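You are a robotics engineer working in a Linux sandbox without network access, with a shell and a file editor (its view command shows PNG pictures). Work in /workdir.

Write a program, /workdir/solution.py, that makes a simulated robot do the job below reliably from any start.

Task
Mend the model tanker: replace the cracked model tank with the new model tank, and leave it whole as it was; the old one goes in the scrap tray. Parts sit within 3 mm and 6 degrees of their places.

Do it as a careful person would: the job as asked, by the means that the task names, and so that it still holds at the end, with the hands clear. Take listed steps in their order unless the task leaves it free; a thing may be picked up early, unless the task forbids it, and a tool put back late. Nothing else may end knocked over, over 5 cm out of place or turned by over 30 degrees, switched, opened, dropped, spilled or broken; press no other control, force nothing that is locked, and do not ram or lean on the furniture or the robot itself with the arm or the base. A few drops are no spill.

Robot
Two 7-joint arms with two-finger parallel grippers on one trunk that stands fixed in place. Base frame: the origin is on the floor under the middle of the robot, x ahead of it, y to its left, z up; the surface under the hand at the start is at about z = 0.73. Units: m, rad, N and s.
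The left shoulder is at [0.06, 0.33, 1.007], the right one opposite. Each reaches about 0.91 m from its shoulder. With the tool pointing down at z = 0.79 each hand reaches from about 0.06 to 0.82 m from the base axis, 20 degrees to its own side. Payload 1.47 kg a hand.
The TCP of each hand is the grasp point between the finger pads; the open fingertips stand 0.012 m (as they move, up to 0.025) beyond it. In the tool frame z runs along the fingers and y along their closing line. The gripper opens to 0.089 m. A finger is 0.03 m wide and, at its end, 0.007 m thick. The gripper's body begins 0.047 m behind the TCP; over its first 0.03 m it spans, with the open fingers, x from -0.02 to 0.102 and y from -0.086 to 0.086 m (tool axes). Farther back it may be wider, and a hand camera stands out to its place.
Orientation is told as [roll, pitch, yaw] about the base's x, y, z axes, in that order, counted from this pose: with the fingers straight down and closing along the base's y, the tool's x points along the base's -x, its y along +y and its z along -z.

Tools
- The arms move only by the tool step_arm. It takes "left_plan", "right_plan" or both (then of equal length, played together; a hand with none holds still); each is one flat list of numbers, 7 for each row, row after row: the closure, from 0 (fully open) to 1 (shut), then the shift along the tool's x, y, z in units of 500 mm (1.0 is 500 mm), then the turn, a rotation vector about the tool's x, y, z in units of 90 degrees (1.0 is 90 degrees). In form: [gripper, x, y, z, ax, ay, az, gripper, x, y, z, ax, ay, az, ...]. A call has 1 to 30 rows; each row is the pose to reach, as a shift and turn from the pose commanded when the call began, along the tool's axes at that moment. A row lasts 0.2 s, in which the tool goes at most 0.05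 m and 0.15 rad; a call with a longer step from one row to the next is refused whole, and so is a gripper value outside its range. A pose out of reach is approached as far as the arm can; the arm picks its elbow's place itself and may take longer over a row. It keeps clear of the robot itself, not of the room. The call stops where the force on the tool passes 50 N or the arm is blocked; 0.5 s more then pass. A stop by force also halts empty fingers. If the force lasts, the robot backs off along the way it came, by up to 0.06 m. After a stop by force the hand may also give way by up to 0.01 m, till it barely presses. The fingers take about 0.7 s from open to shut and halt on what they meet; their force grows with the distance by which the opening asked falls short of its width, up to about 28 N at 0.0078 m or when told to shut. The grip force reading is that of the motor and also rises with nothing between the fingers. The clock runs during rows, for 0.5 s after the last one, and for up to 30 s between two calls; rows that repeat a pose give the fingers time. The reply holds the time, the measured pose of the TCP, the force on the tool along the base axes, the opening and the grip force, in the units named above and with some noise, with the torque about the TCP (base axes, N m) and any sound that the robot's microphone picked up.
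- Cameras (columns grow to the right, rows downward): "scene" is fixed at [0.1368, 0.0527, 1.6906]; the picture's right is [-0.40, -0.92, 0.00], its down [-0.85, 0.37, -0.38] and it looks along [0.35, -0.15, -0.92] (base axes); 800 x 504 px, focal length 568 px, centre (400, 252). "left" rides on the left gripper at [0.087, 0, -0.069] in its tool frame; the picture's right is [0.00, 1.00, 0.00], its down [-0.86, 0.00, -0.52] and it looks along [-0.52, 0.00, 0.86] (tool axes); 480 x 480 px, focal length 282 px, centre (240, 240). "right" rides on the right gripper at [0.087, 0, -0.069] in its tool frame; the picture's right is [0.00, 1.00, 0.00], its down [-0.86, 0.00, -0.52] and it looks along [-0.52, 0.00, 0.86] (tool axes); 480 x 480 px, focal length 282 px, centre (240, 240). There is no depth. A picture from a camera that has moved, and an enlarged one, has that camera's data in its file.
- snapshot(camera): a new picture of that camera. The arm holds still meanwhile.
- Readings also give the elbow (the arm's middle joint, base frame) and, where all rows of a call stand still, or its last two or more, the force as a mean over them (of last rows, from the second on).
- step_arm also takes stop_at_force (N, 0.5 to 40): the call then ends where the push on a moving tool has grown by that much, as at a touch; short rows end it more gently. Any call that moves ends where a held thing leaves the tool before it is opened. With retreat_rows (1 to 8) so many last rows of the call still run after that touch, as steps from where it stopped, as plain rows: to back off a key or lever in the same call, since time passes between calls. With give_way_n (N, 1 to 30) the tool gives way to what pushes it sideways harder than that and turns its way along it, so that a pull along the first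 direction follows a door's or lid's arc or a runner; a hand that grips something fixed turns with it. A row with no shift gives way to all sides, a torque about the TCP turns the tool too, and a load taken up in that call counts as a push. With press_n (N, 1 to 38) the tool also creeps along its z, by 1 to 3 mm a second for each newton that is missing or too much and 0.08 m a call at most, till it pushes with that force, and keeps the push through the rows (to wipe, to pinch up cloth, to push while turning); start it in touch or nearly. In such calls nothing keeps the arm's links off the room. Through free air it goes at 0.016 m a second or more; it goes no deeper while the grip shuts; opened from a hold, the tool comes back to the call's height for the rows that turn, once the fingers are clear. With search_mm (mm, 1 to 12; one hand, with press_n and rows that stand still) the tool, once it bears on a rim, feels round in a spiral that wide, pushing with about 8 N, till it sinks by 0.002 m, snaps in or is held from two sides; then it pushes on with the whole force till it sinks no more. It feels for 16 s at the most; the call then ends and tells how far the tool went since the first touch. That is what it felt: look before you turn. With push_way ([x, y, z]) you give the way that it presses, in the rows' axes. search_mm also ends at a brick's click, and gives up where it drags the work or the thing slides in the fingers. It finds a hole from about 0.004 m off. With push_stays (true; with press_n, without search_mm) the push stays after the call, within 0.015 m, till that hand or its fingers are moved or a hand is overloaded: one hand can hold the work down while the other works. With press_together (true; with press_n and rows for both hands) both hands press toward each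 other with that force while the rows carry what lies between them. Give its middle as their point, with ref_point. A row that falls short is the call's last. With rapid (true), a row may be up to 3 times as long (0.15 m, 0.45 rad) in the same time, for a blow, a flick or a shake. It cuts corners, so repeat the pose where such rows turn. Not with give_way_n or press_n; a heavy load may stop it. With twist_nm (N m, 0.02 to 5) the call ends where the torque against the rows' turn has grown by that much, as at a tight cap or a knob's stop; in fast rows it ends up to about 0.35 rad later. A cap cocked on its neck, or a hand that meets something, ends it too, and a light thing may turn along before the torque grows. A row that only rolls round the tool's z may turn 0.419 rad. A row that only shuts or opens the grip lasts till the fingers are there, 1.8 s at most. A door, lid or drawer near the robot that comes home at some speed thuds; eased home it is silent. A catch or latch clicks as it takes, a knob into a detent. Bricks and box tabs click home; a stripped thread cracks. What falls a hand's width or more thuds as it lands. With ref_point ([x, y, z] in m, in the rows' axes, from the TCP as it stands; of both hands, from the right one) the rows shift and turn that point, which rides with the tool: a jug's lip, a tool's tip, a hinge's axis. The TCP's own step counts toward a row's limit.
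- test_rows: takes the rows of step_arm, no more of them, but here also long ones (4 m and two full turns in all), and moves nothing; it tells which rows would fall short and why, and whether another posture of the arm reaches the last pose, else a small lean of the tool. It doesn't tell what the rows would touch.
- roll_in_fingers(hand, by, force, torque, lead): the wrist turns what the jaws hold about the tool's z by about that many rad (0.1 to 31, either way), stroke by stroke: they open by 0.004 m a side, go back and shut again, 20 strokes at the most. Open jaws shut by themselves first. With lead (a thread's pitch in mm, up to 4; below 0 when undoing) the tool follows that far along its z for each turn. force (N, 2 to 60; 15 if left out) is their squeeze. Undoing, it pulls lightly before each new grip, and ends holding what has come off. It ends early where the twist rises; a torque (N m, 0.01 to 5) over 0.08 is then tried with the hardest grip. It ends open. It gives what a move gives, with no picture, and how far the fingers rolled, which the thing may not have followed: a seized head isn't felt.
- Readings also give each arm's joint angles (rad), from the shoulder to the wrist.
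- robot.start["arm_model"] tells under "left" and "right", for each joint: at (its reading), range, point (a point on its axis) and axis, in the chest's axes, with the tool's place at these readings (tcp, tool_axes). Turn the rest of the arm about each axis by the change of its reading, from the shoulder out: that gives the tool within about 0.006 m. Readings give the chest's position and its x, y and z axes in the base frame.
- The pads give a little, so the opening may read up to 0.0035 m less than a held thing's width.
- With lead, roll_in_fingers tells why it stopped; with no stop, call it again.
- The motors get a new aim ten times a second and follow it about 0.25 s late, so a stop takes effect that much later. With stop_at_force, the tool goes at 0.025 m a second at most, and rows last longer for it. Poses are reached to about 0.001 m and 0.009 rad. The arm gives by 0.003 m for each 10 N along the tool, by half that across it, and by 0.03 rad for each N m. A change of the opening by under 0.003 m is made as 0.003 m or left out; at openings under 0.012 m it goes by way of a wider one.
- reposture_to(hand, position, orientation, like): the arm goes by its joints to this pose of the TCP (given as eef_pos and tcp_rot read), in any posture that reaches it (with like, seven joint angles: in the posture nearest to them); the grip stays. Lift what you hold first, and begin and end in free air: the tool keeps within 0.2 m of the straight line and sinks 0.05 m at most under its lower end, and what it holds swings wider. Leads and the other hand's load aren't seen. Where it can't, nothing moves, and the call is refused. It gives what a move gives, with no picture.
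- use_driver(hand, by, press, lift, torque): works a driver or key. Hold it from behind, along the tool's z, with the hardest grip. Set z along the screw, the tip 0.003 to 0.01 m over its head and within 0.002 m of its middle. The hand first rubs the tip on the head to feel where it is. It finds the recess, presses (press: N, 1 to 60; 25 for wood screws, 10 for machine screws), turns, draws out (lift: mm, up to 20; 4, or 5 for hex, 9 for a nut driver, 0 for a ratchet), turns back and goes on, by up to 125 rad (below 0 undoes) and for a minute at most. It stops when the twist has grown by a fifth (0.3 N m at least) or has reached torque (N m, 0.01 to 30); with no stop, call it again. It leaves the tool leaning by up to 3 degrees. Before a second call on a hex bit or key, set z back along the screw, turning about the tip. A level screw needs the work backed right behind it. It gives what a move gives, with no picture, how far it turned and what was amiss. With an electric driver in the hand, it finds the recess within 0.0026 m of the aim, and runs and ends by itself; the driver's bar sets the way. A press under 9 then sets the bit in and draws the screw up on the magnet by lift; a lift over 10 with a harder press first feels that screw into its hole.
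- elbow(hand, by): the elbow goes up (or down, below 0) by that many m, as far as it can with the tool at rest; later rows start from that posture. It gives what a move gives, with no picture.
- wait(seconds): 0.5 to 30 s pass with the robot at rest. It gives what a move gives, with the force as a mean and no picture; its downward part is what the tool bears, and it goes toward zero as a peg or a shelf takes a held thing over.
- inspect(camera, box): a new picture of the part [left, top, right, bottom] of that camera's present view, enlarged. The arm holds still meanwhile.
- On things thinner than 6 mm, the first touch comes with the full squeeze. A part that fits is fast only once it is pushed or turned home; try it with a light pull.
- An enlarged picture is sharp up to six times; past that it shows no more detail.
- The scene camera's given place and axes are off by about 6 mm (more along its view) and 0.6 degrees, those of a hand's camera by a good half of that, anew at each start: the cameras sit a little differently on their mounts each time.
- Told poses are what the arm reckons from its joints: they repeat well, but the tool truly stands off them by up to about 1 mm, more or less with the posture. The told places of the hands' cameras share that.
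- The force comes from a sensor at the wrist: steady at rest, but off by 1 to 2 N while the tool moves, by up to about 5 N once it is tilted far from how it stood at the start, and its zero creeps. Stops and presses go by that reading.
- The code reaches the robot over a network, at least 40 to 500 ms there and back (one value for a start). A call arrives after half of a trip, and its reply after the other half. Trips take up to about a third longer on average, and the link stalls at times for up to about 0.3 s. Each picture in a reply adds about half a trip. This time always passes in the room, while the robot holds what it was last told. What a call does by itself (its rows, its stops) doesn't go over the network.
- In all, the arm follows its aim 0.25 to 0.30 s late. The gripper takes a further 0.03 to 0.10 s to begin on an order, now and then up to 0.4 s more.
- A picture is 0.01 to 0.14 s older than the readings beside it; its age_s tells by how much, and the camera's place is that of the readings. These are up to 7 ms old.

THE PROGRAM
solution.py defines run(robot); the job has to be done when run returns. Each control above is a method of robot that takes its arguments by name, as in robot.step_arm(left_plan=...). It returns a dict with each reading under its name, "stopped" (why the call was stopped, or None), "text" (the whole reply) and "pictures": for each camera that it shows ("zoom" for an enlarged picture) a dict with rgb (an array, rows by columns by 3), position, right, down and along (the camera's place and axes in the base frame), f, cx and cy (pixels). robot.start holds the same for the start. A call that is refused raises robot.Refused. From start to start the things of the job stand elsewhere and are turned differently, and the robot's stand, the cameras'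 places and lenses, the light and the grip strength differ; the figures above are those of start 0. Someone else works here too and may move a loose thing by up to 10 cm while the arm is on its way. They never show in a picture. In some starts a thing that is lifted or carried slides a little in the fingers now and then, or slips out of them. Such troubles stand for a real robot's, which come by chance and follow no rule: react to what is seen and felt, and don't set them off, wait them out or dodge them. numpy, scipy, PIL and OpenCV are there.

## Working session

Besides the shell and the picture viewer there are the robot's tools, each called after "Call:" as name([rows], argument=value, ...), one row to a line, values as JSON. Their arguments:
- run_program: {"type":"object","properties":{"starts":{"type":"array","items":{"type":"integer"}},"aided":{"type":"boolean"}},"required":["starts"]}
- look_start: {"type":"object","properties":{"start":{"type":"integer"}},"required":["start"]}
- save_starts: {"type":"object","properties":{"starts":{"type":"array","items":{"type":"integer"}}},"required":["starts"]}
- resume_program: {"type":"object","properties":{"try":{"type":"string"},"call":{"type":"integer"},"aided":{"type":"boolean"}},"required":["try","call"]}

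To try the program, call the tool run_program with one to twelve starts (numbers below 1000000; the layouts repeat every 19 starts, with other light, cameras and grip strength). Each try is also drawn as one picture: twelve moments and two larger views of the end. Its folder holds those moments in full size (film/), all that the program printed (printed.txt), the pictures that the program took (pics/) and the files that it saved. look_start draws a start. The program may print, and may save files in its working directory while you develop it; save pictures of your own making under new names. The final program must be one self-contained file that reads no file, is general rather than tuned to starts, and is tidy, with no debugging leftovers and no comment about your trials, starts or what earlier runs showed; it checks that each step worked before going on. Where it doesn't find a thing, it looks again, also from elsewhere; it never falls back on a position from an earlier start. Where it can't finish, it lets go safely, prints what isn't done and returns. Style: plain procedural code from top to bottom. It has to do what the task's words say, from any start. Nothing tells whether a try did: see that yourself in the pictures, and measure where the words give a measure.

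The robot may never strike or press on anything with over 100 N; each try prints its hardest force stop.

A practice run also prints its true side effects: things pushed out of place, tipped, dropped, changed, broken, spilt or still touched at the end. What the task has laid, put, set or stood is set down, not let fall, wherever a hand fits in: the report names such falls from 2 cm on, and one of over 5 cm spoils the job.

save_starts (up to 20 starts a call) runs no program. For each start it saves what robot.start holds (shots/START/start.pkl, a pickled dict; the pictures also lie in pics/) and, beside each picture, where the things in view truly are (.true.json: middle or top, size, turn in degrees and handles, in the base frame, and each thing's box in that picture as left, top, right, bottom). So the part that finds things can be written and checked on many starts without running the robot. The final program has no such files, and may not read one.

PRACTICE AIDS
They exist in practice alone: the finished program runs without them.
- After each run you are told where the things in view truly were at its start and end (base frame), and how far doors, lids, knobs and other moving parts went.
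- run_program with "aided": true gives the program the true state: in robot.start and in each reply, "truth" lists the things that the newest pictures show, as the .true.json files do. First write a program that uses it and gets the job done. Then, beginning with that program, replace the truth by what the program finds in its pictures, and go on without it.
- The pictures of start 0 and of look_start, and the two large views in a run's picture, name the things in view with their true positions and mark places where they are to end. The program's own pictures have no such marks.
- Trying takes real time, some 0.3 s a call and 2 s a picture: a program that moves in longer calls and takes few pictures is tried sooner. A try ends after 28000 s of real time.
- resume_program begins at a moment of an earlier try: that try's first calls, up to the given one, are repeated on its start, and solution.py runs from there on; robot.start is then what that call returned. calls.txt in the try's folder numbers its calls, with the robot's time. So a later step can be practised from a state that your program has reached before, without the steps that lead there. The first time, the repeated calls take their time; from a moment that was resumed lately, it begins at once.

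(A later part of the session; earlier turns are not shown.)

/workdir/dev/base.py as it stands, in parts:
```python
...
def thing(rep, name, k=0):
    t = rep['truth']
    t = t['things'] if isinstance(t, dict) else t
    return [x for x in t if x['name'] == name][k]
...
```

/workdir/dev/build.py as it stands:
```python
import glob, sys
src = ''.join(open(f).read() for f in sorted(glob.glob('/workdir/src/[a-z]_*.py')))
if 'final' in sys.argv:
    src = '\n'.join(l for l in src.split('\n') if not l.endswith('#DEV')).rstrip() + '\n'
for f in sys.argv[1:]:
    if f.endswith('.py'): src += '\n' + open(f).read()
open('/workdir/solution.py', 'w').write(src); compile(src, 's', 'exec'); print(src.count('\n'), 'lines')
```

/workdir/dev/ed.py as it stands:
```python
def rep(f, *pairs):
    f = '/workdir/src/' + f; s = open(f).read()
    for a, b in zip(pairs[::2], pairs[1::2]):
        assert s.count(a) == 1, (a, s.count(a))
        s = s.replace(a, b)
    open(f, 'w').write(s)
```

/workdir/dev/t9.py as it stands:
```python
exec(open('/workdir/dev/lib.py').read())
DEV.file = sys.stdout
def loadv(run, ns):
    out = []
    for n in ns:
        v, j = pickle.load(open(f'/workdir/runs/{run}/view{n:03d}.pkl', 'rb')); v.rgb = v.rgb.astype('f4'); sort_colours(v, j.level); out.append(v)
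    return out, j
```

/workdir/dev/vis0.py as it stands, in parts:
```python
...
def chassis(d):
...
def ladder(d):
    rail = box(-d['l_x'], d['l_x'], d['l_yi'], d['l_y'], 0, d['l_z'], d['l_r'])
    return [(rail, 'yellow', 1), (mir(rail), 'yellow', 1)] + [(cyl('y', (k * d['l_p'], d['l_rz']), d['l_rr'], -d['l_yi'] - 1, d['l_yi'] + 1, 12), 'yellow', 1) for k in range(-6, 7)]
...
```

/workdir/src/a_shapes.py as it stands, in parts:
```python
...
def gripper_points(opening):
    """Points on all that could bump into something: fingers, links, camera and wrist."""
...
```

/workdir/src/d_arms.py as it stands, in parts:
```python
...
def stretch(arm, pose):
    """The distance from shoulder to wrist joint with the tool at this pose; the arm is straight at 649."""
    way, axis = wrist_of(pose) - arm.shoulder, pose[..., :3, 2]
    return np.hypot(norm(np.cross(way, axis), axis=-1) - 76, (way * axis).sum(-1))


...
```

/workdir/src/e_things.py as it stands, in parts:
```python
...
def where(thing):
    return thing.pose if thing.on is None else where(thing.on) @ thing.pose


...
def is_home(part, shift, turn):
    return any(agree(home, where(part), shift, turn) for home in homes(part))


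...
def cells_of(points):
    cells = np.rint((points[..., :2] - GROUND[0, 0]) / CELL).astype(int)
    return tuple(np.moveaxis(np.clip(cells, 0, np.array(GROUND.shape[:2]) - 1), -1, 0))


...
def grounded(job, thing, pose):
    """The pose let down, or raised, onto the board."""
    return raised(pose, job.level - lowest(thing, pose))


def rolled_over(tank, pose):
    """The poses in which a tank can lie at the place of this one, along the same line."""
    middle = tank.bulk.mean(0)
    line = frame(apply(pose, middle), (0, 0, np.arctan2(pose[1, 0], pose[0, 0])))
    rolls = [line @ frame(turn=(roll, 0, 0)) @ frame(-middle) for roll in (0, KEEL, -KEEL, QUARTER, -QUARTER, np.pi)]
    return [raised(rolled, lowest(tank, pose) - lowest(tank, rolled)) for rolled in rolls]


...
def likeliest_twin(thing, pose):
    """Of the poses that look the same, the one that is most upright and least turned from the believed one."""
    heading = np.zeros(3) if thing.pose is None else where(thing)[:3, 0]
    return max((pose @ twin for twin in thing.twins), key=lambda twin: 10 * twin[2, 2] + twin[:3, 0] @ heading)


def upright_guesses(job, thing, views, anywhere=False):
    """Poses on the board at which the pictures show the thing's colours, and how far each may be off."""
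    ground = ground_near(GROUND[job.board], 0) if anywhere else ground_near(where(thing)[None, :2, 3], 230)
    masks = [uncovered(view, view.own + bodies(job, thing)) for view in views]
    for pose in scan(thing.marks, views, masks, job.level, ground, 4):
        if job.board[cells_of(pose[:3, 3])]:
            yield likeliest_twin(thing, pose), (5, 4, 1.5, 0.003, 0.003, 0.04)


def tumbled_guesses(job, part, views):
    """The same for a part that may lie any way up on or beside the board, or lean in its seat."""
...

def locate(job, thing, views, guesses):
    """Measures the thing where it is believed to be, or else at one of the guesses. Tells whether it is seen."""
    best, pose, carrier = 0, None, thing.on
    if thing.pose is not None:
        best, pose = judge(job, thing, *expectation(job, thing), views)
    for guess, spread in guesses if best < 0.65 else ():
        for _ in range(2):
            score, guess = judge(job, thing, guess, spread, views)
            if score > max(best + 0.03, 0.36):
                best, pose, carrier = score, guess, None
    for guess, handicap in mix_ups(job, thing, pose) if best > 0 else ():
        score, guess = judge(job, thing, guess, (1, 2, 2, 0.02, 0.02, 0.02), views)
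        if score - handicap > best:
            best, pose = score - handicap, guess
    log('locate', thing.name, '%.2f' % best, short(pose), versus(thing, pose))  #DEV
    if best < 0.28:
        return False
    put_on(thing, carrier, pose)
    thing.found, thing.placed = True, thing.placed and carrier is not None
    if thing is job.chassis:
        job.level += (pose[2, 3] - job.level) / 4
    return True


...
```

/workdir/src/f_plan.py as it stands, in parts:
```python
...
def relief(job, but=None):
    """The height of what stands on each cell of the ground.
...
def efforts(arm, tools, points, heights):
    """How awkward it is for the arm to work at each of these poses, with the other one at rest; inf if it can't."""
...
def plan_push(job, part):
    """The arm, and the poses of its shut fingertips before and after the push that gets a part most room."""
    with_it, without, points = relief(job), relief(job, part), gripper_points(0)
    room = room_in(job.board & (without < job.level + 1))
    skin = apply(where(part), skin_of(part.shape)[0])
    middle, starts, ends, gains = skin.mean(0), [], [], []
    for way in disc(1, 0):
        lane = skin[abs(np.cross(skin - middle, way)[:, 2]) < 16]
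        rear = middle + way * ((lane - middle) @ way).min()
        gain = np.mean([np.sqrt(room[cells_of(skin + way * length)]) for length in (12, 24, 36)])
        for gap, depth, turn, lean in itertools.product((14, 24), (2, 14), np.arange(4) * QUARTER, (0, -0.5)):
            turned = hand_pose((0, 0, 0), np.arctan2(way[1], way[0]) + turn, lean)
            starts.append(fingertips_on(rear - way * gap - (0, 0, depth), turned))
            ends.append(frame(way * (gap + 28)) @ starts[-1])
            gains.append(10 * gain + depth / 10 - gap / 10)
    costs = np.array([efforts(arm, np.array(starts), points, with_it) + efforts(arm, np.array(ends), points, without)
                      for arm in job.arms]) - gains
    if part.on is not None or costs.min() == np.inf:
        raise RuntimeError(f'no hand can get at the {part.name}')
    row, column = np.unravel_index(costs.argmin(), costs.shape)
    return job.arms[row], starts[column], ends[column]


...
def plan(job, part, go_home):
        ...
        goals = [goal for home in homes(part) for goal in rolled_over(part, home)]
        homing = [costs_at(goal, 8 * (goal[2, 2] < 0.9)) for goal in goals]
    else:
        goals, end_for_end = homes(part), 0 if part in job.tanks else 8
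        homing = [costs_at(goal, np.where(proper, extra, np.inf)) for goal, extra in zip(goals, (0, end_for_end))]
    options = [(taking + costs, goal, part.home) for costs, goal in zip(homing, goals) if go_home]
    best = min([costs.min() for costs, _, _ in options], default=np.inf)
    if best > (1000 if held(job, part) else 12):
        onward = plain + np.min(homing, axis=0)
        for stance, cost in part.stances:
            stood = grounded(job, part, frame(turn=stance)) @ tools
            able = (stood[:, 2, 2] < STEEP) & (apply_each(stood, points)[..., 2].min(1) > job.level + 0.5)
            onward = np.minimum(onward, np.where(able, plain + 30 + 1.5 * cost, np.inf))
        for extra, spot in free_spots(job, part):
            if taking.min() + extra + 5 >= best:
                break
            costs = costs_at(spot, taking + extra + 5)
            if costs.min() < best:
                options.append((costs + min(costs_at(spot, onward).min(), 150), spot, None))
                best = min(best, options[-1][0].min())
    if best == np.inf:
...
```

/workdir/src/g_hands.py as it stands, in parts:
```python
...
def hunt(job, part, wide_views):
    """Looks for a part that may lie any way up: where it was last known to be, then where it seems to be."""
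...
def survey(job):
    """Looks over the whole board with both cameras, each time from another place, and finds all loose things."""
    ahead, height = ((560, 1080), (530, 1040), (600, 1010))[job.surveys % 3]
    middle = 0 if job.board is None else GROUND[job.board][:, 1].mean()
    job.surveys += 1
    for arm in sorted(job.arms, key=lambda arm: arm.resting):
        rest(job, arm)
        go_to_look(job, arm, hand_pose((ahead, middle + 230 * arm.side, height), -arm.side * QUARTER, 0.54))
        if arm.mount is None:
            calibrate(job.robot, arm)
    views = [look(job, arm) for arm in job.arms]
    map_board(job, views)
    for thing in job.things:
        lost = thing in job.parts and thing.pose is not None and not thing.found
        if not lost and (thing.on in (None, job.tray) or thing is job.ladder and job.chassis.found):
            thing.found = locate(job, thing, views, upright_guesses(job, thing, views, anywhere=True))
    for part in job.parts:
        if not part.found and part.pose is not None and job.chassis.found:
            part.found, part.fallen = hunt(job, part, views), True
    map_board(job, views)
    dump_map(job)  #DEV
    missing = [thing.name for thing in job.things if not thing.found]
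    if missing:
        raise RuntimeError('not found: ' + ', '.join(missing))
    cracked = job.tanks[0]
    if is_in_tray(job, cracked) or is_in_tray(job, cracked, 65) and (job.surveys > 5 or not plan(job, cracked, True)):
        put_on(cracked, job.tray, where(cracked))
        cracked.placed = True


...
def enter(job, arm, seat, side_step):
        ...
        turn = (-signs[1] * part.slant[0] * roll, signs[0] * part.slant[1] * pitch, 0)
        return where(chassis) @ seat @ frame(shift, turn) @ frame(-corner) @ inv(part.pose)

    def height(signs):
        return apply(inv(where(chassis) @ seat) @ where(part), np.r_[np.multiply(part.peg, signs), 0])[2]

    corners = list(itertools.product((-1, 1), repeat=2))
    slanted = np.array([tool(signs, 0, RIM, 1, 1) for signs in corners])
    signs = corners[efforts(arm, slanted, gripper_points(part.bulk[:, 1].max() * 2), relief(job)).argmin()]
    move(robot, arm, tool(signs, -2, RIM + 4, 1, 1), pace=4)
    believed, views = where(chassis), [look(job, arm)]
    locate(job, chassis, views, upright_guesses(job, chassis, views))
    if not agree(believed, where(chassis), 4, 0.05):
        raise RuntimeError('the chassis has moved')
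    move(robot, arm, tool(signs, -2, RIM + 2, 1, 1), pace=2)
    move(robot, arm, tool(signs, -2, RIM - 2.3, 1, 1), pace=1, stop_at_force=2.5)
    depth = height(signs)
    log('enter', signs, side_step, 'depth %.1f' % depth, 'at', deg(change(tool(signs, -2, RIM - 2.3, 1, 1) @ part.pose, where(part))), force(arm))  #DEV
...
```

```bash
cd /workdir; awk '$1>560 && $1<566' runs/035_start41/log.txt | head -20 | cut -c1-200; grep -h 'locate ladder' runs/03[0-5]*/log.txt | awk '$1<25{print $4}' | sort | tr '\n' ' '; echo; grep -h 'locate scrap' runs/0[23]*/log.txt | awk '$1<25{print $5}' | sort | tr '\n' ' '
```

```text
 563.0       c224 left [ 559.5  300.3 1080.2] off [-0.5  0.3  0.2] F [0.1, 0.1, -0.6] open 0.0 elb 0.336 q3 -0.38  
 564.5       c225 left [ 559.7  300.3 1080.1] off [-0.3  0.3  0.1] F [0.1, -0.1, -0.5] open 88.8 elb 0.336 q3 -0.38  
 564.5 view 60 c226
 564.5 view 61 c227
 564.5 board 0.67 [512.  70.] -7.0
 564.5    judge chassis 0.64 0.85 at [452.5  34.7 737.5 -99.7   0.1] moved [-0.76 -1.01 -1.02 -0.06  0.03  0.05]
 564.5    judge chassis 0.65 0.85 at [452.5  34.8 737.3 -99.7   0.1] moved [-4.76 -0.35 -1.15 -0.06  0.04  0.29]
 564.5    judge chassis 0.65 0.85 at [452.4  35.  736.9 -99.7   0.2] moved [-0.23 -0.14 -0.47 -0.06  0.06  0.01]
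 564.5    judge chassis 0.28 0.70 at [472.6  30.1 738.6 -89.    0. ] moved [-0.09  4.6   0.15  0.   -0.    1.01]
 564.5    judge chassis 0.29 0.71 at [473.7  30.2 738.6 -88.4   0. ] moved [-0.08  1.13 -0.01  0.01  0.01  0.63]
 564.5 locate chassis 0.59 [452.5  34.7 737.5 -99.7   0.1] ERR [-0.4  3.4 -1.1] yaw 0.3 tilt 0
 564.5    judge scrap tray 0.22 0.12 at [586.3 -30.7 738.2  96.5   0. ] moved [ 0.43  2.68  0.01 -0.    0.   -0.58]
 564.5    judge scrap tray 0.22 0.33 at [ 618.3 -207.4  738.3   43.8    0. ] moved [ 0.64 -2.65  0.03  0.   -0.   -1.23]
 564.5    judge scrap tray 0.23 0.32 at [ 618.2 -208.2  738.2   42.6    0. ] moved [-0.58 -0.47 -0.02  0.   -0.   -1.15]
 564.5    judge scrap tray 0.38 0.31 at [ 637.5 -180.3  738.1  115.5    0. ] moved [-8.02 -2.37 -0.12  0.   -0.    0.52]
 564.5    judge scrap tray 0.35 0.31 at [ 638.  -180.1  738.1  115.2    0. ] moved [-0.02 -0.5  -0.03  0.   -0.   -0.34]
 564.5    judge scrap tray 0.19 0.21 at [ 644.5 -191.5  738.3  169.5    0. ] moved [-4.72  0.65  0.07  0.   -0.   -0.52]
 564.5    judge scrap tray 0.13 0.20 at [ 649.  -189.8  738.2  168.2    0. ] moved [-4.13 -2.44 -0.11  0.   -0.   -1.32]
 564.5 locate scrap tray 0.08 [586.3 -30.7 738.2  96.5   0. ] ERR [-22.7  97.3  -0.8] yaw -24.5 tilt 0
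 564.5    judge cracked tank 0.23 0.11 at [587.5 -28.7 745.5  97.3   0.2] moved [ 0.66  1.42 -0.05 -0.    0.   -0.17]
0.70 0.71 0.71 0.71 0.71 0.72 0.72 0.73 0.73 0.77 0.77 0.78 0.78 0.78 0.78 0.90 0.90 
0.40 0.59 0.64 0.65 0.65 0.66 0.66 0.66 0.68 0.69 0.69 0.70 0.70 0.70 0.70 0.71 0.71 0.71 0.72 0.72 0.72 0.72 0.72 0.72 0.73 0.73 0.74 0.74 0.74 0.74 0.74 0.75 0.75 0.75 0.76 0.76 0.77 0.78 0.79 0.80 0.82 0.83 0.84 0.85 0.86 0.86 0.86 0.87 0.88 0.88 0.90 0.91 0.91 0.91 0.91 0.92 0.92 0.92 0.92 0.92 0.93 0.93 0.93 0.93 
```

```bash
cd /workdir; rm -rf src_bak4; cp -r src src_bak4; python - <<'E'
exec(open('dev/ed.py').read())
rep('g_hands.py', """    signs = corners[efforts(arm, slanted, gripper_points(part.bulk[:, 1].max() * 2), relief(job)).argmin()]
""", """    costs = efforts(arm, slanted, gripper_points(arm.grasp.opening), relief(job))
    signs = corners[np.lexsort([stretch(arm, slanted), costs])[0]]
""",
"""    for thing in job.things:
        lost = thing in job.parts and thing.pose is not None and not thing.found
        if not lost and (thing.on in (None, job.tray) or thing is job.ladder and job.chassis.found):
            thing.found = locate(job, thing, views, upright_guesses(job, thing, views, anywhere=True))
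    for part in job.parts:
        if not part.found and part.pose is not None and job.chassis.found:
            part.found, part.fallen = hunt(job, part, views), True
""", """    for thing in job.things:
        lost = thing in job.parts and thing.pose is not None and not thing.found
        riding = thing.on is job.chassis
        hidden = riding and (not job.chassis.found or thing is not job.ladder and job.ladder.on is job.chassis)
        if not lost and not hidden:
            guesses = upright_guesses(job, thing, views, anywhere=True)
            thing.found = locate(job, thing, views, guesses, least=0.45 if riding else 0.28)
    for part in job.parts:
        if not part.found and part.pose is not None and job.chassis.found:
            part.found, part.fallen = hunt(job, part, views), True
        if part.placed and part.home is job.chassis:
            part.placed = is_home(part, 5, 0.1)
""")
rep('e_things.py', """def locate(job, thing, views, guesses):""", """def locate(job, thing, views, guesses, least=0.28):""",
"    if best < 0.28:", "    if best < least:",
"""            yield likeliest_twin(thing, pose), (5, 4, 1.5, 0.003, 0.003, 0.04)
""", """            yield likeliest_twin(thing, pose), (5, 4, 1.5, 0.003, 0.003, 0.04)
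    if thing is job.tray and job.tanks[0].on is None:
        yield grounded(job, thing, rolled_over(job.tanks[0], job.tanks[0].pose)[0]), (10, 8, 1.5, 0.003, 0.003, 0.1)
""")
rep('f_plan.py', """        onward = plain + np.min(homing, axis=0)
        for stance, cost in part.stances:
""", """        onward = plain + np.min(homing, axis=0)
        again = onward.min() + 30
        for stance, cost in part.stances:
""", "np.where(able, plain + 30 + 1.5 * cost, np.inf)", "np.where(able, again + plain + 1.5 * cost, np.inf)",
"""        gain = np.mean([np.sqrt(room[cells_of(skin + way * length)]) for length in (12, 24, 36)])
""", """        track = [cells_of(skin + way * length) for length in (0, 12, 24, 36)]
        overlaps = [np.mean(without[cells] > job.level + 1) for cells in track]
        bumps = max(overlaps) > overlaps[0] + 0.03
        gain = -np.inf if bumps else np.mean([np.sqrt(room[cells]) for cells in track[1:]])
""")
E
python dev/build.py; cat > dev/t20.py <<'E'
exec(open('/workdir/dev/t9.py').read())
vs, job = loadv('035_start41', [62, 63])
print(locate(job, job.tray, vs, upright_guesses(job, job.tray, vs, True)))
E
python dev/t20.py; cat dev/lib.py | head -20; cat dev/t17.py
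```

```text
1726 lines
   0.0    judge scrap tray 0.23 0.17 at [585.3 -31.5 738.1  96.7   0. ] moved [-0.18  3.75 -0.14 -0.   -0.   -0.31]
   0.0    judge scrap tray 0.36 0.35 at [ 575.8 -124.5  738.7   85.5    0. ] moved [-2.2  -4.05  0.43  0.   -0.01  0.45]
   0.0    judge scrap tray 0.28 0.35 at [ 579.6 -124.7  738.8   82.     0. ] moved [ 0.15 -3.77  0.13 -0.   -0.   -3.45]
   0.0    judge scrap tray 0.39 0.32 at [ 572.3 -111.6  737.9   81.3    0. ] moved [-5.43 -1.29 -0.38  0.    0.01  1.33]
   0.0    judge scrap tray 0.41 0.32 at [ 572.2 -111.7  737.6   81.7    0. ] moved [-0.13  0.15 -0.24  0.    0.01  0.33]
   0.0    judge scrap tray 0.35 0.27 at [ 559.6 -108.2  738.4   84.4    0. ] moved [-10.19  -0.47   0.19   0.    -0.01  -0.6 ]
   0.0    judge scrap tray 0.41 0.27 at [ 553.2 -108.7  738.3   82.     0. ] moved [-1.18  6.35 -0.17 -0.    0.   -2.43]
   0.0    judge scrap tray 0.27 0.35 at [ 590.2 -175.   738.2  145.9    0. ] moved [ 5.5  -4.66 -0.09  0.    0.    0.88]
   0.0    judge scrap tray 0.23 0.35 at [ 585.6 -169.8  738.   146.8    0. ] moved [ 6.68 -1.79 -0.12  0.    0.    0.9 ]
   0.0    judge scrap tray 0.92 0.80 at [ 609.5 -125.8  740.   120.6    0. ] moved [-5.38  0.14  1.75 -0.01  0.    0.43]
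   0.0    judge scrap tray 0.92 0.80 at [ 609.4 -125.8  740.5  120.6    0. ] moved [ 0.15  0.09  0.53 -0.01  0.02  0.01]
   0.0 locate scrap tray 0.82 [ 609.5 -125.8  740.   120.6    0. ] 
True
import glob, pickle, sys, json, time
import numpy as np
from PIL import Image
np.set_printoptions(precision=2, suppress=True, linewidth=220)
src = ''.join(open(f).read() for f in sorted(glob.glob('/workdir/src/[a-z]_*.py')))
exec(compile(src, 'src', 'exec'))
def LD(f): return pickle.load(open('/workdir/runs/' + f + '.pkl', 'rb'))
NOM = np.eye(4); NOM[:3, :3] = Rotation.from_matrix(np.c_[[0, 1, 0], [-0.856, 0, -0.517], [-0.517, 0, 0.856]]).as_matrix(); NOM[:3, 3] = [87, 0, -69.5]
def oldview(p):
    T = np.eye(4); T[:3, :3] = Rotation.from_matrix(np.c_[p['right'], p['down'], p['along']]).as_matrix(); T[:3, 3] = np.array(p['position']) * 1000
    return Record(rgb=p['rgb'].astype('f4'), f=p['f'], centre=np.array([p['cx'], p['cy']]) - .5, tool=T @ inv(NOM), opening=p.get('opening', .0888) * 1000)
def deg(v): return np.r_[v[:3], np.degrees(v[3:])]
def overlay(view, items, others=(), z=1):
    im = np.clip(view.rgb, 0, 255).astype('u1')
    if z > 1: im = cv2.resize(im, None, fx=z, fy=z, interpolation=cv2.INTER_CUBIC)
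    for k, (s, p) in enumerate(items):
        pts, n = outline(view, s, p, [o for j, o in enumerate(items) if j != k] + list(others), 4)
        for q, m in zip((project(view, pts) + .5) * z - .5, n):
            im[int(round(q[1])), int(round(q[0]))] = (0, 255, 255)
    return im
exec(open('/workdir/dev/t7.py').read())
from multiprocessing import Pool
cv2.setNumThreads(1)
def one(i):
    rng = np.random.default_rng(i); job = true_job(i % 19)
    stop = rng.integers(0, 8)
    for n in range(stop + 1):
        part, home = next_move(job); arm, grasp, goal, carrier = plan(job, part, home); start = where(part)
        if n < stop: put_on(part, carrier, goal); part.placed = carrier is not None
    for _ in range(200):
        stance = part.stances[rng.integers(len(part.stances))][0] if part is not job.ladder else (0, 0, 0)
        place = start[:2, 3] + rng.random() * (goal - start)[:2, 3] + rng.normal(0, 60, 2)
        pose = grounded(job, part, frame((*place, 0), (0, 0, rng.uniform(-3.14, 3.14))) @ frame(turn=stance))
        h = relief(job, part)[cells_of(apply(pose, part.bulk))]
        if h.max() < job.level + 1: break
    if h.max() < job.level - 1: pose = raised(pose, -BOARD)
    put_on(part, None, pose); part.fallen = True
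    out = '%3d L%2d %-6s st %s at %s board %s |' % (i, i % 19, part.name[:6], np.round(stance, 1), pose[:2, 3].round(), job.on_board[cells_of(pose[:3, 3])].round()); ok = False
    for step in range(9):
        nm = next_move(job)
        if nm is None or nm[0] is not part: ok = True; break
        ch = plan(job, part, nm[1])
        if ch is None:
            try: arm, tool, end = plan_push(job, part)
            except RuntimeError: out += ' NOPUSH'; break
            shift = (end - tool)[:3, 3] * .6; out += f' push{shift[:2].round()}'; part.pose = frame(shift) @ part.pose; continue
        arm, grasp, goal, carrier = ch
        out += f' {arm.name[0]}w{grasp.width:.0f}c{grasp.cost:.0f}>%s;' % (carrier.name if carrier else '%.0f' % short(goal)[4])
        put_on(part, carrier, goal); part.placed = carrier is not None; part.fallen = False
    return ok, step, out
with Pool(2) as p:
    res = p.map(one, range(int(sys.argv[1]), int(sys.argv[2])), 1)
for ok, step, o in res:
    if not ok or step > 4: print('ok  ' if ok else 'FAIL', o)
print(sum(r[0] for r in res), len(res), np.bincount([r[1] for r in res]))
```

```bash
cd /workdir; python - <<'E'
exec(open('dev/ed.py').read())
rep('f_plan.py', """        again = onward.min() + 30
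""", """        again = onward.min() + 30
        if go_home and again == np.inf:
            raise RuntimeError(f'no hand can reach the place of the {part.name}')
""")
E
export OMP_NUM_THREADS=1 OPENBLAS_NUM_THREADS=1; python dev/build.py; python dev/t7.py | cut -c1-120; python dev/t17.py 0 190
```

```text
1728 lines
0 lad:l0 rea:r0[28 x-84] fro:l0[27 x74] cra:r0 new:l0 fro:l0 rea:r0 lad:r0 0.2 2.3
1 lad:r0 rea:r0[27 x-84] fro:l2[22 x38] cra:r0 new:l2 fro:r0 rea:r0 lad:r0 0.2 2.5
2 lad:l0 rea:r0[27 x-84] fro:l0[26 x80] cra:r0 new:l0 fro:l0 rea:l0 lad:l0 0.2 2.3
3 lad:r0 rea:r0[27 x-84] fro:l0[27 x74] cra:l0 new:l0 fro:l0 rea:r0 lad:r0 0.2 2.5
4 lad:r0 rea:r0[27 x-84] fro:l0[27 x80] cra:r0 new:r0 fro:l0 rea:l0 lad:r0 0.2 2.3
5 lad:l0 rea:r0[27 x-84] fro:l0[26 x80] cra:r0 new:r0 fro:l0 rea:l0 lad:l0 0.2 2.3
6 lad:r2 rea:r2[22 x-38] fro:r4[19 x-90] cra:r2 new:l6 fro:r2 rea:r0 lad:r2 0.2 2.8
7 lad:r0 rea:r0[27 x-84] fro:l2[22 x38] cra:r0 new:l4 fro:r2 rea:r0 lad:r0 0.2 2.7
8 lad:r0 rea:r0[27 x-84] fro:r4[18 x-90] cra:r0 new:r0 fro:r0 rea:r0 lad:r0 0.2 2.2
9 lad:r0 rea:r0[27 x-84] fro:l0[26 x80] cra:r0 new:l0 fro:l0 rea:r0 lad:r0 0.2 2.3
10 lad:l0 rea:r0[27 x-84] fro:l0[26 x80] cra:r0 new:l0 fro:l0 rea:r0 lad:r0 0.2 2.4
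11 lad:l0 rea:r0[27 x-84] fro:l0[26 x80] cra:r0 new:l0 fro:l0 rea:l0 lad:l0 0.2 2.2
12 lad:r0 rea:r0[28 x-90] fro:r4[19 x-90] cra:r0 new:l2 new:r4 fro:r0 rea:r0 lad:r0 0.2 3.5
13 lad:l0 rea:r0[27 x-84] fro:l0[26 x80] cra:r0 new:l0 fro:l0 rea:r0 lad:r0 0.2 2.4
14 lad:r0 rea:r0[27 x-84] fro:l0[26 x80] cra:r0 new:l0 fro:l0 rea:r0 lad:r0 0.2 2.4
15 lad:l0 rea:r0[27 x-84] fro:l0[26 x80] cra:r0 new:l0 fro:l0 rea:l0 lad:l0 0.2 2.4
16 lad:l0 rea:r0[27 x-84] fro:l0[26 x80] cra:r0 new:l0 fro:l0 rea:l0 lad:l0 0.2 2.3
17 lad:r0 rea:r0[27 x-84] fro:l2[22 x38] cra:r0 new:l2 fro:l2 rea:r0 lad:r0 0.2 2.8
18 lad:r0 rea:r0[27 x-84] fro:l0[26 x80] cra:r0 new:l0 fro:l0 rea:r0 lad:r0 0.2 2.3
[624, 624, 744, 744, 624]
FAIL  55 L17 ladder st [0 0 0] at [578. -23.] board [-90. -11.] | push[  7. -24.] push[  7. -24.] push[  7. -24.] NOPUSH
FAIL 128 L14 front  st [0.  1.6 0. ] at [694.   4.] board [118.  13.] | NOPUSH
FAIL 185 L14 front  st [0.  1.6 0. ] at [701.  56.] board [118.  69.] | push[-7. 24.] push[  0. -25.] NOPUSH
187 190 [  1 114  50  21   4]
```

Call:
run_program(starts=[44,45,46,47,48,49,50,51,52,53,54,55], aided=true)

```text
start 44: the program ran to its end; ended at 669 s after 295 calls; force stops 0; side effects: none; picture: runs/036_start44/film.png
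truly, at the start (base frame, m): model tanker chassis middle [0.694, 0.0, 0.79], turned -108.0 degrees; new model tank middle [0.722, 0.217, 0.766], turned -19.0 degrees; tanker ladder middle [0.688, -0.017, 0.842], turned -108.0 degrees; model tank strap middle [0.7, 0.017, 0.814], turned -108.0 degrees; model tank strap middle [0.677, -0.051, 0.814], turned -108.0 degrees; cracked model tank middle [0.688, -0.017, 0.81], turned -108.0 degrees; scrap tin top [0.638, -0.252, 0.743], turned -89.0 degrees; scrap tray middle [0.638, -0.252, 0.751], turned -89.0 degrees; tanker project board middle [0.644, 0.008, 0.739], turned -89.0 degrees
truly, at the end (base frame, m): model tanker chassis middle [0.693, 0.0, 0.79], turned -108.0 degrees; new model tank middle [0.688, -0.017, 0.81], turned -108.0 degrees; tanker ladder middle [0.688, -0.017, 0.842], turned -108.0 degrees; model tank strap middle [0.699, 0.017, 0.814], turned -108.0 degrees; model tank strap middle [0.677, -0.052, 0.814], turned -108.0 degrees; cracked model tank middle [0.636, -0.25, 0.769], turned 91.0 degrees; scrap tin top [0.638, -0.252, 0.743], turned -89.0 degrees; scrap tray middle [0.638, -0.252, 0.751], turned -89.0 degrees; tanker project board middle [0.644, 0.008, 0.739], turned -89.0 degrees
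Trouble: the new tank slipped out of the fingers
Trouble: the new tank slipped out of the fingers
The tanker is mended.

start 45: the program ran to its end; ended at 556 s after 264 calls; force stops 0; side effects: none; picture: runs/036_start45/film.png
truly, at the start (base frame, m): model tanker chassis middle [0.671, -0.053, 0.79], turned -91.0 degrees; new model tank middle [0.698, 0.194, 0.765], turned -16.0 degrees; tanker ladder middle [0.67, -0.071, 0.842], turned -91.0 degrees; model tank strap middle [0.671, -0.035, 0.814], turned -91.0 degrees; model tank strap middle [0.669, -0.107, 0.814], turned -91.0 degrees; cracked model tank middle [0.67, -0.071, 0.81], turned -91.0 degrees; scrap tin top [0.641, -0.348, 0.743], turned -88.0 degrees; scrap tray middle [0.641, -0.348, 0.751], turned -88.0 degrees; tanker project board middle [0.64, -0.088, 0.739], turned -88.0 degrees
truly, at the end (base frame, m): model tanker chassis middle [0.67, -0.054, 0.79], turned -91.0 degrees; new model tank middle [0.67, -0.072, 0.81], turned -91.0 degrees; tanker ladder middle [0.669, -0.072, 0.842], turned -91.0 degrees; model tank strap middle [0.67, -0.036, 0.814], turned -92.0 degrees; model tank strap middle [0.668, -0.108, 0.814], turned -91.0 degrees; cracked model tank middle [0.639, -0.349, 0.769], turned -87.0 degrees; scrap tin top [0.641, -0.348, 0.743], turned -88.0 degrees; scrap tray middle [0.641, -0.348, 0.751], turned -88.0 degrees; tanker project board middle [0.64, -0.088, 0.739], turned -88.0 degrees
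Trouble: the rear strap slipped out of the fingers
The tanker is mended.

start 46: the program ran to its end; ended at 437 s after 197 calls; force stops 0; side effects: none; picture: runs/036_start46/film.png
truly, at the start (base frame, m): model tanker chassis middle [0.526, -0.15, 0.79], turned -102.0 degrees; new model tank middle [0.578, 0.125, 0.765], turned -148.0 degrees; tanker ladder middle [0.522, -0.168, 0.842], turned -102.0 degrees; model tank strap middle [0.53, -0.133, 0.814], turned -102.0 degrees; model tank strap middle [0.514, -0.203, 0.814], turned -102.0 degrees; cracked model tank middle [0.522, -0.168, 0.81], turned -102.0 degrees; scrap tin top [0.563, -0.403, 0.743], turned -87.0 degrees; scrap tray middle [0.563, -0.403, 0.751], turned -87.0 degrees; tanker project board middle [0.559, -0.142, 0.739], turned -87.0 degrees
truly, at the end (base frame, m): model tanker chassis middle [0.525, -0.15, 0.79], turned -103.0 degrees; new model tank middle [0.521, -0.167, 0.81], turned 77.0 degrees; tanker ladder middle [0.521, -0.167, 0.842], turned -102.0 degrees; model tank strap middle [0.529, -0.132, 0.814], turned -103.0 degrees; model tank strap middle [0.513, -0.203, 0.814], turned -103.0 degrees; cracked model tank middle [0.561, -0.403, 0.769], turned -87.0 degrees; scrap tin top [0.563, -0.403, 0.743], turned -87.0 degrees; scrap tray middle [0.563, -0.403, 0.751], turned -87.0 degrees; tanker project board middle [0.559, -0.142, 0.739], turned -87.0 degrees
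The tanker is mended.

start 47: the program ran to its end; ended at 422 s after 230 calls; force stops 0; side effects: none; picture: runs/036_start47/film.png
truly, at the start (base frame, m): model tanker chassis middle [0.506, -0.042, 0.79], turned -99.0 degrees; new model tank middle [0.498, 0.213, 0.765], turned -118.0 degrees; tanker ladder middle [0.503, -0.06, 0.842], turned -99.0 degrees; model tank strap middle [0.509, -0.024, 0.814], turned -99.0 degrees; model tank strap middle [0.497, -0.095, 0.814], turned -99.0 degrees; cracked model tank middle [0.503, -0.06, 0.81], turned -99.0 degrees; scrap tin top [0.534, -0.292, 0.743], turned -86.0 degrees; tanker project board middle [0.524, -0.032, 0.739], turned -86.0 degrees; scrap tray middle [0.534, -0.292, 0.751], turned -86.0 degrees
truly, at the end (base frame, m): model tanker chassis middle [0.507, -0.042, 0.79], turned -99.0 degrees; new model tank middle [0.504, -0.06, 0.81], turned -99.0 degrees; tanker ladder middle [0.505, -0.059, 0.842], turned -99.0 degrees; model tank strap middle [0.51, -0.024, 0.814], turned -99.0 degrees; model tank strap middle [0.499, -0.095, 0.814], turned -99.0 degrees; cracked model tank middle [0.536, -0.292, 0.769], turned 96.0 degrees; scrap tin top [0.534, -0.292, 0.743], turned -86.0 degrees; scrap tray middle [0.534, -0.292, 0.751], turned -86.0 degrees; tanker project board middle [0.525, -0.032, 0.739], turned -86.0 degrees; tanker leaflet middle [0.837, -0.043, 0.863], turned -90.0 degrees
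The tanker is mended.

start 48: the program ran to its end; ended at 444 s after 218 calls; force stops 0; side effects: none; picture: runs/036_start48/film.png
truly, at the start (base frame, m): model tanker chassis middle [0.527, 0.009, 0.79], turned -89.0 degrees; new model tank middle [0.458, 0.228, 0.765], turned -53.0 degrees; tanker ladder middle [0.527, -0.009, 0.842], turned -89.0 degrees; model tank strap middle [0.527, 0.027, 0.814], turned -89.0 degrees; model tank strap middle [0.528, -0.045, 0.814], turned -89.0 degrees; cracked model tank middle [0.527, -0.009, 0.81], turned -89.0 degrees; scrap tin top [0.452, -0.233, 0.743], turned -91.0 degrees; scrap tray middle [0.452, -0.233, 0.751], turned -91.0 degrees; tanker project board middle [0.467, 0.027, 0.739], turned -91.0 degrees
truly, at the end (base frame, m): model tanker chassis middle [0.526, 0.009, 0.79], turned -89.0 degrees; new model tank middle [0.526, -0.008, 0.81], turned 91.0 degrees; tanker ladder middle [0.526, -0.008, 0.842], turned -89.0 degrees; model tank strap middle [0.526, 0.027, 0.814], turned -89.0 degrees; model tank strap middle [0.527, -0.045, 0.814], turned -89.0 degrees; cracked model tank middle [0.451, -0.233, 0.769], turned -91.0 degrees; scrap tin top [0.452, -0.233, 0.743], turned -91.0 degrees; scrap tray middle [0.452, -0.233, 0.751], turned -91.0 degrees; tanker leaflet middle [0.787, 0.117, 0.863], turned -87.0 degrees; tanker project board middle [0.467, 0.027, 0.739], turned -91.0 degrees
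The tanker is mended.

start 49: the program ran to its end; ended at 432 s after 233 calls; force stops 0; side effects: none; picture: runs/036_start49/film.png
truly, at the start (base frame, m): model tanker chassis middle [0.61, 0.026, 0.79], turned -100.0 degrees; new model tank middle [0.534, 0.32, 0.765], turned -115.0 degrees; tanker ladder middle [0.607, 0.008, 0.842], turned -100.0 degrees; model tank strap middle [0.613, 0.043, 0.814], turned -100.0 degrees; model tank strap middle [0.6, -0.028, 0.814], turned -100.0 degrees; cracked model tank middle [0.607, 0.008, 0.81], turned -100.0 degrees; scrap tin top [0.563, -0.246, 0.743], turned -88.0 degrees; tanker project board middle [0.563, 0.014, 0.739], turned -88.0 degrees; scrap tray middle [0.563, -0.246, 0.751], turned -88.0 degrees
truly, at the end (base frame, m): model tanker chassis middle [0.611, 0.026, 0.79], turned -100.0 degrees; new model tank middle [0.608, 0.008, 0.81], turned 80.0 degrees; tanker ladder middle [0.608, 0.008, 0.842], turned -100.0 degrees; model tank strap middle [0.614, 0.044, 0.814], turned -100.0 degrees; model tank strap middle [0.601, -0.027, 0.814], turned -100.0 degrees; cracked model tank middle [0.563, -0.246, 0.769], turned 93.0 degrees; scrap tin top [0.563, -0.246, 0.743], turned -88.0 degrees; scrap tray middle [0.563, -0.246, 0.751], turned -88.0 degrees; tanker project board middle [0.564, 0.014, 0.739], turned -88.0 degrees
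The tanker is mended.

start 50: the program ran to its end; ended at 497 s after 245 calls; force stops 0; side effects: none; picture: runs/036_start50/film.png
truly, at the start (base frame, m): model tanker chassis middle [0.715, -0.144, 0.79], turned -86.0 degrees; new model tank middle [0.741, 0.169, 0.766], turned -15.0 degrees; tanker ladder middle [0.716, -0.161, 0.842], turned -86.0 degrees; model tank strap middle [0.713, -0.126, 0.814], turned -86.0 degrees; model tank strap middle [0.719, -0.197, 0.814], turned -86.0 degrees; cracked model tank middle [0.716, -0.161, 0.81], turned -86.0 degrees; scrap tin top [0.692, -0.384, 0.743], turned -90.0 degrees; scrap tray middle [0.692, -0.384, 0.751], turned -90.0 degrees; tanker project board middle [0.703, -0.124, 0.739], turned -90.0 degrees
truly, at the end (base frame, m): model tanker chassis middle [0.715, -0.143, 0.79], turned -86.0 degrees; new model tank middle [0.717, -0.161, 0.81], turned 94.0 degrees; tanker ladder middle [0.717, -0.161, 0.842], turned -86.0 degrees; model tank strap middle [0.714, -0.125, 0.814], turned -86.0 degrees; model tank strap middle [0.719, -0.197, 0.814], turned -86.0 degrees; cracked model tank middle [0.69, -0.385, 0.769], turned -91.0 degrees; scrap tin top [0.692, -0.384, 0.743], turned -90.0 degrees; scrap tray middle [0.692, -0.384, 0.751], turned -90.0 degrees; tanker project board middle [0.703, -0.124, 0.739], turned -90.0 degrees
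The tanker is mended.

start 51: the program ran to its end; ended at 422 s after 229 calls; force stops 0; side effects: none; picture: runs/036_start51/film.png
truly, at the start (base frame, m): model tanker chassis middle [0.542, -0.014, 0.79], turned -91.0 degrees; new model tank middle [0.52, 0.199, 0.765], turned 60.0 degrees; tanker ladder middle [0.542, -0.032, 0.842], turned -91.0 degrees; model tank strap middle [0.542, 0.004, 0.814], turned -91.0 degrees; model tank strap middle [0.542, -0.068, 0.814], turned -91.0 degrees; cracked model tank middle [0.542, -0.032, 0.81], turned -91.0 degrees; scrap tin top [0.51, -0.304, 0.743], turned -92.0 degrees; tanker project board middle [0.53, -0.044, 0.739], turned -92.0 degrees; scrap tray middle [0.51, -0.304, 0.751], turned -92.0 degrees
truly, at the end (base frame, m): model tanker chassis middle [0.542, -0.014, 0.79], turned -91.0 degrees; new model tank middle [0.543, -0.032, 0.81], turned -91.0 degrees; tanker ladder middle [0.543, -0.031, 0.842], turned -91.0 degrees; model tank strap middle [0.543, 0.004, 0.814], turned -91.0 degrees; model tank strap middle [0.542, -0.068, 0.814], turned -91.0 degrees; cracked model tank middle [0.51, -0.301, 0.769], turned 88.0 degrees; scrap tray middle [0.51, -0.304, 0.751], turned -92.0 degrees; tanker leaflet middle [0.836, 0.134, 0.863], turned -95.0 degrees; tanker project board middle [0.53, -0.044, 0.739], turned -92.0 degrees
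The tanker is mended.

start 52: the program ran to its end; ended at 382 s after 207 calls; force stops 0; side effects: none; picture: runs/036_start52/film.png
truly, at the start (base frame, m): model tanker chassis middle [0.621, -0.015, 0.79], turned -70.0 degrees; new model tank middle [0.623, 0.244, 0.765], turned -147.0 degrees; tanker ladder middle [0.627, -0.032, 0.842], turned -70.0 degrees; model tank strap middle [0.615, 0.001, 0.814], turned -70.0 degrees; model tank strap middle [0.64, -0.066, 0.814], turned -70.0 degrees; cracked model tank middle [0.627, -0.032, 0.81], turned -70.0 degrees; scrap tin top [0.551, -0.262, 0.743], turned -94.0 degrees; scrap tray middle [0.551, -0.262, 0.751], turned -94.0 degrees; tanker project board middle [0.577, -0.003, 0.739], turned -94.0 degrees
truly, at the end (base frame, m): model tanker chassis middle [0.62, -0.014, 0.79], turned -70.0 degrees; new model tank middle [0.626, -0.031, 0.81], turned -70.0 degrees; tanker ladder middle [0.626, -0.031, 0.842], turned -70.0 degrees; model tank strap middle [0.614, 0.003, 0.814], turned -70.0 degrees; model tank strap middle [0.638, -0.065, 0.814], turned -70.0 degrees; cracked model tank middle [0.554, -0.26, 0.769], turned 86.0 degrees; scrap tin top [0.551, -0.262, 0.743], turned -94.0 degrees; scrap tray middle [0.551, -0.262, 0.751], turned -94.0 degrees; tanker project board middle [0.577, -0.003, 0.739], turned -94.0 degrees
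The tanker is mended.

start 53: the program ran to its end; ended at 402 s after 207 calls; force stops 0; side effects: none; picture: runs/036_start53/film.png
truly, at the start (base frame, m): model tanker chassis middle [0.594, 0.002, 0.79], turned -103.0 degrees; new model tank middle [0.546, 0.243, 0.765], turned -108.0 degrees; tanker ladder middle [0.589, -0.016, 0.842], turned -103.0 degrees; model tank strap middle [0.598, 0.019, 0.814], turned -103.0 degrees; model tank strap middle [0.581, -0.051, 0.814], turned -103.0 degrees; cracked model tank middle [0.589, -0.016, 0.81], turned -103.0 degrees; scrap tin top [0.558, -0.281, 0.743], turned -89.0 degrees; scrap tray middle [0.558, -0.281, 0.751], turned -89.0 degrees; tanker project board middle [0.565, -0.021, 0.739], turned -89.0 degrees
truly, at the end (base frame, m): model tanker chassis middle [0.593, 0.003, 0.79], turned -103.0 degrees; new model tank middle [0.589, -0.014, 0.81], turned -103.0 degrees; tanker ladder middle [0.589, -0.015, 0.842], turned -103.0 degrees; model tank strap middle [0.597, 0.021, 0.814], turned -103.0 degrees; model tank strap middle [0.581, -0.05, 0.814], turned -103.0 degrees; cracked model tank middle [0.554, -0.28, 0.769], turned 91.0 degrees; scrap tin top [0.558, -0.281, 0.743], turned -89.0 degrees; scrap tray middle [0.558, -0.281, 0.751], turned -89.0 degrees; tanker project board middle [0.565, -0.021, 0.739], turned -89.0 degrees
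The tanker is mended.

start 54: the program ran to its end; ended at 439 s after 217 calls; force stops 0; side effects: none; picture: runs/036_start54/film.png
truly, at the start (base frame, m): model tanker chassis middle [0.491, -0.029, 0.79], turned -72.0 degrees; new model tank middle [0.513, 0.266, 0.765], turned 133.0 degrees; tanker ladder middle [0.497, -0.046, 0.842], turned -72.0 degrees; model tank strap middle [0.486, -0.012, 0.814], turned -72.0 degrees; model tank strap middle [0.508, -0.08, 0.814], turned -72.0 degrees; cracked model tank middle [0.497, -0.046, 0.81], turned -72.0 degrees; scrap tin top [0.506, -0.307, 0.743], turned -89.0 degrees; tanker project board middle [0.511, -0.047, 0.739], turned -89.0 degrees; scrap tray middle [0.506, -0.307, 0.751], turned -89.0 degrees
truly, at the end (base frame, m): model tanker chassis middle [0.491, -0.028, 0.79], turned -72.0 degrees; new model tank middle [0.497, -0.046, 0.81], turned 108.0 degrees; tanker ladder middle [0.497, -0.045, 0.842], turned -72.0 degrees; model tank strap middle [0.486, -0.011, 0.814], turned -72.0 degrees; model tank strap middle [0.508, -0.08, 0.814], turned -72.0 degrees; cracked model tank middle [0.509, -0.307, 0.769], turned 91.0 degrees; scrap tin top [0.506, -0.307, 0.743], turned -89.0 degrees; scrap tray middle [0.506, -0.307, 0.751], turned -89.0 degrees; tanker project board middle [0.511, -0.047, 0.739], turned -89.0 degrees; tanker leaflet middle [0.849, -0.139, 0.863], turned -93.0 degrees
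The tanker is mended.

start 55: the program ran to its end; ended at 407 s after 207 calls; force stops 0; side effects: none; picture: runs/036_start55/film.png
truly, at the start (base frame, m): model tanker chassis middle [0.661, -0.024, 0.79], turned -74.0 degrees; new model tank middle [0.693, 0.217, 0.765], turned 155.0 degrees; tanker ladder middle [0.666, -0.041, 0.842], turned -74.0 degrees; model tank strap middle [0.656, -0.007, 0.814], turned -74.0 degrees; model tank strap middle [0.676, -0.076, 0.814], turned -74.0 degrees; cracked model tank middle [0.666, -0.041, 0.81], turned -74.0 degrees; scrap tin top [0.682, -0.262, 0.743], turned -84.0 degrees; scrap tray middle [0.682, -0.262, 0.751], turned -84.0 degrees; tanker project board middle [0.664, -0.002, 0.739], turned -84.0 degrees
truly, at the end (base frame, m): model tanker chassis middle [0.66, -0.025, 0.79], turned -74.0 degrees; new model tank middle [0.666, -0.042, 0.81], turned 106.0 degrees; tanker ladder middle [0.665, -0.042, 0.842], turned -74.0 degrees; model tank strap middle [0.655, -0.007, 0.814], turned -74.0 degrees; model tank strap middle [0.675, -0.076, 0.814], turned -74.0 degrees; cracked model tank middle [0.685, -0.262, 0.769], turned 96.0 degrees; scrap tin top [0.682, -0.262, 0.743], turned -84.0 degrees; scrap tray middle [0.682, -0.262, 0.751], turned -84.0 degrees; tanker project board middle [0.664, -0.002, 0.739], turned -84.0 degrees
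The tanker is mended.
```

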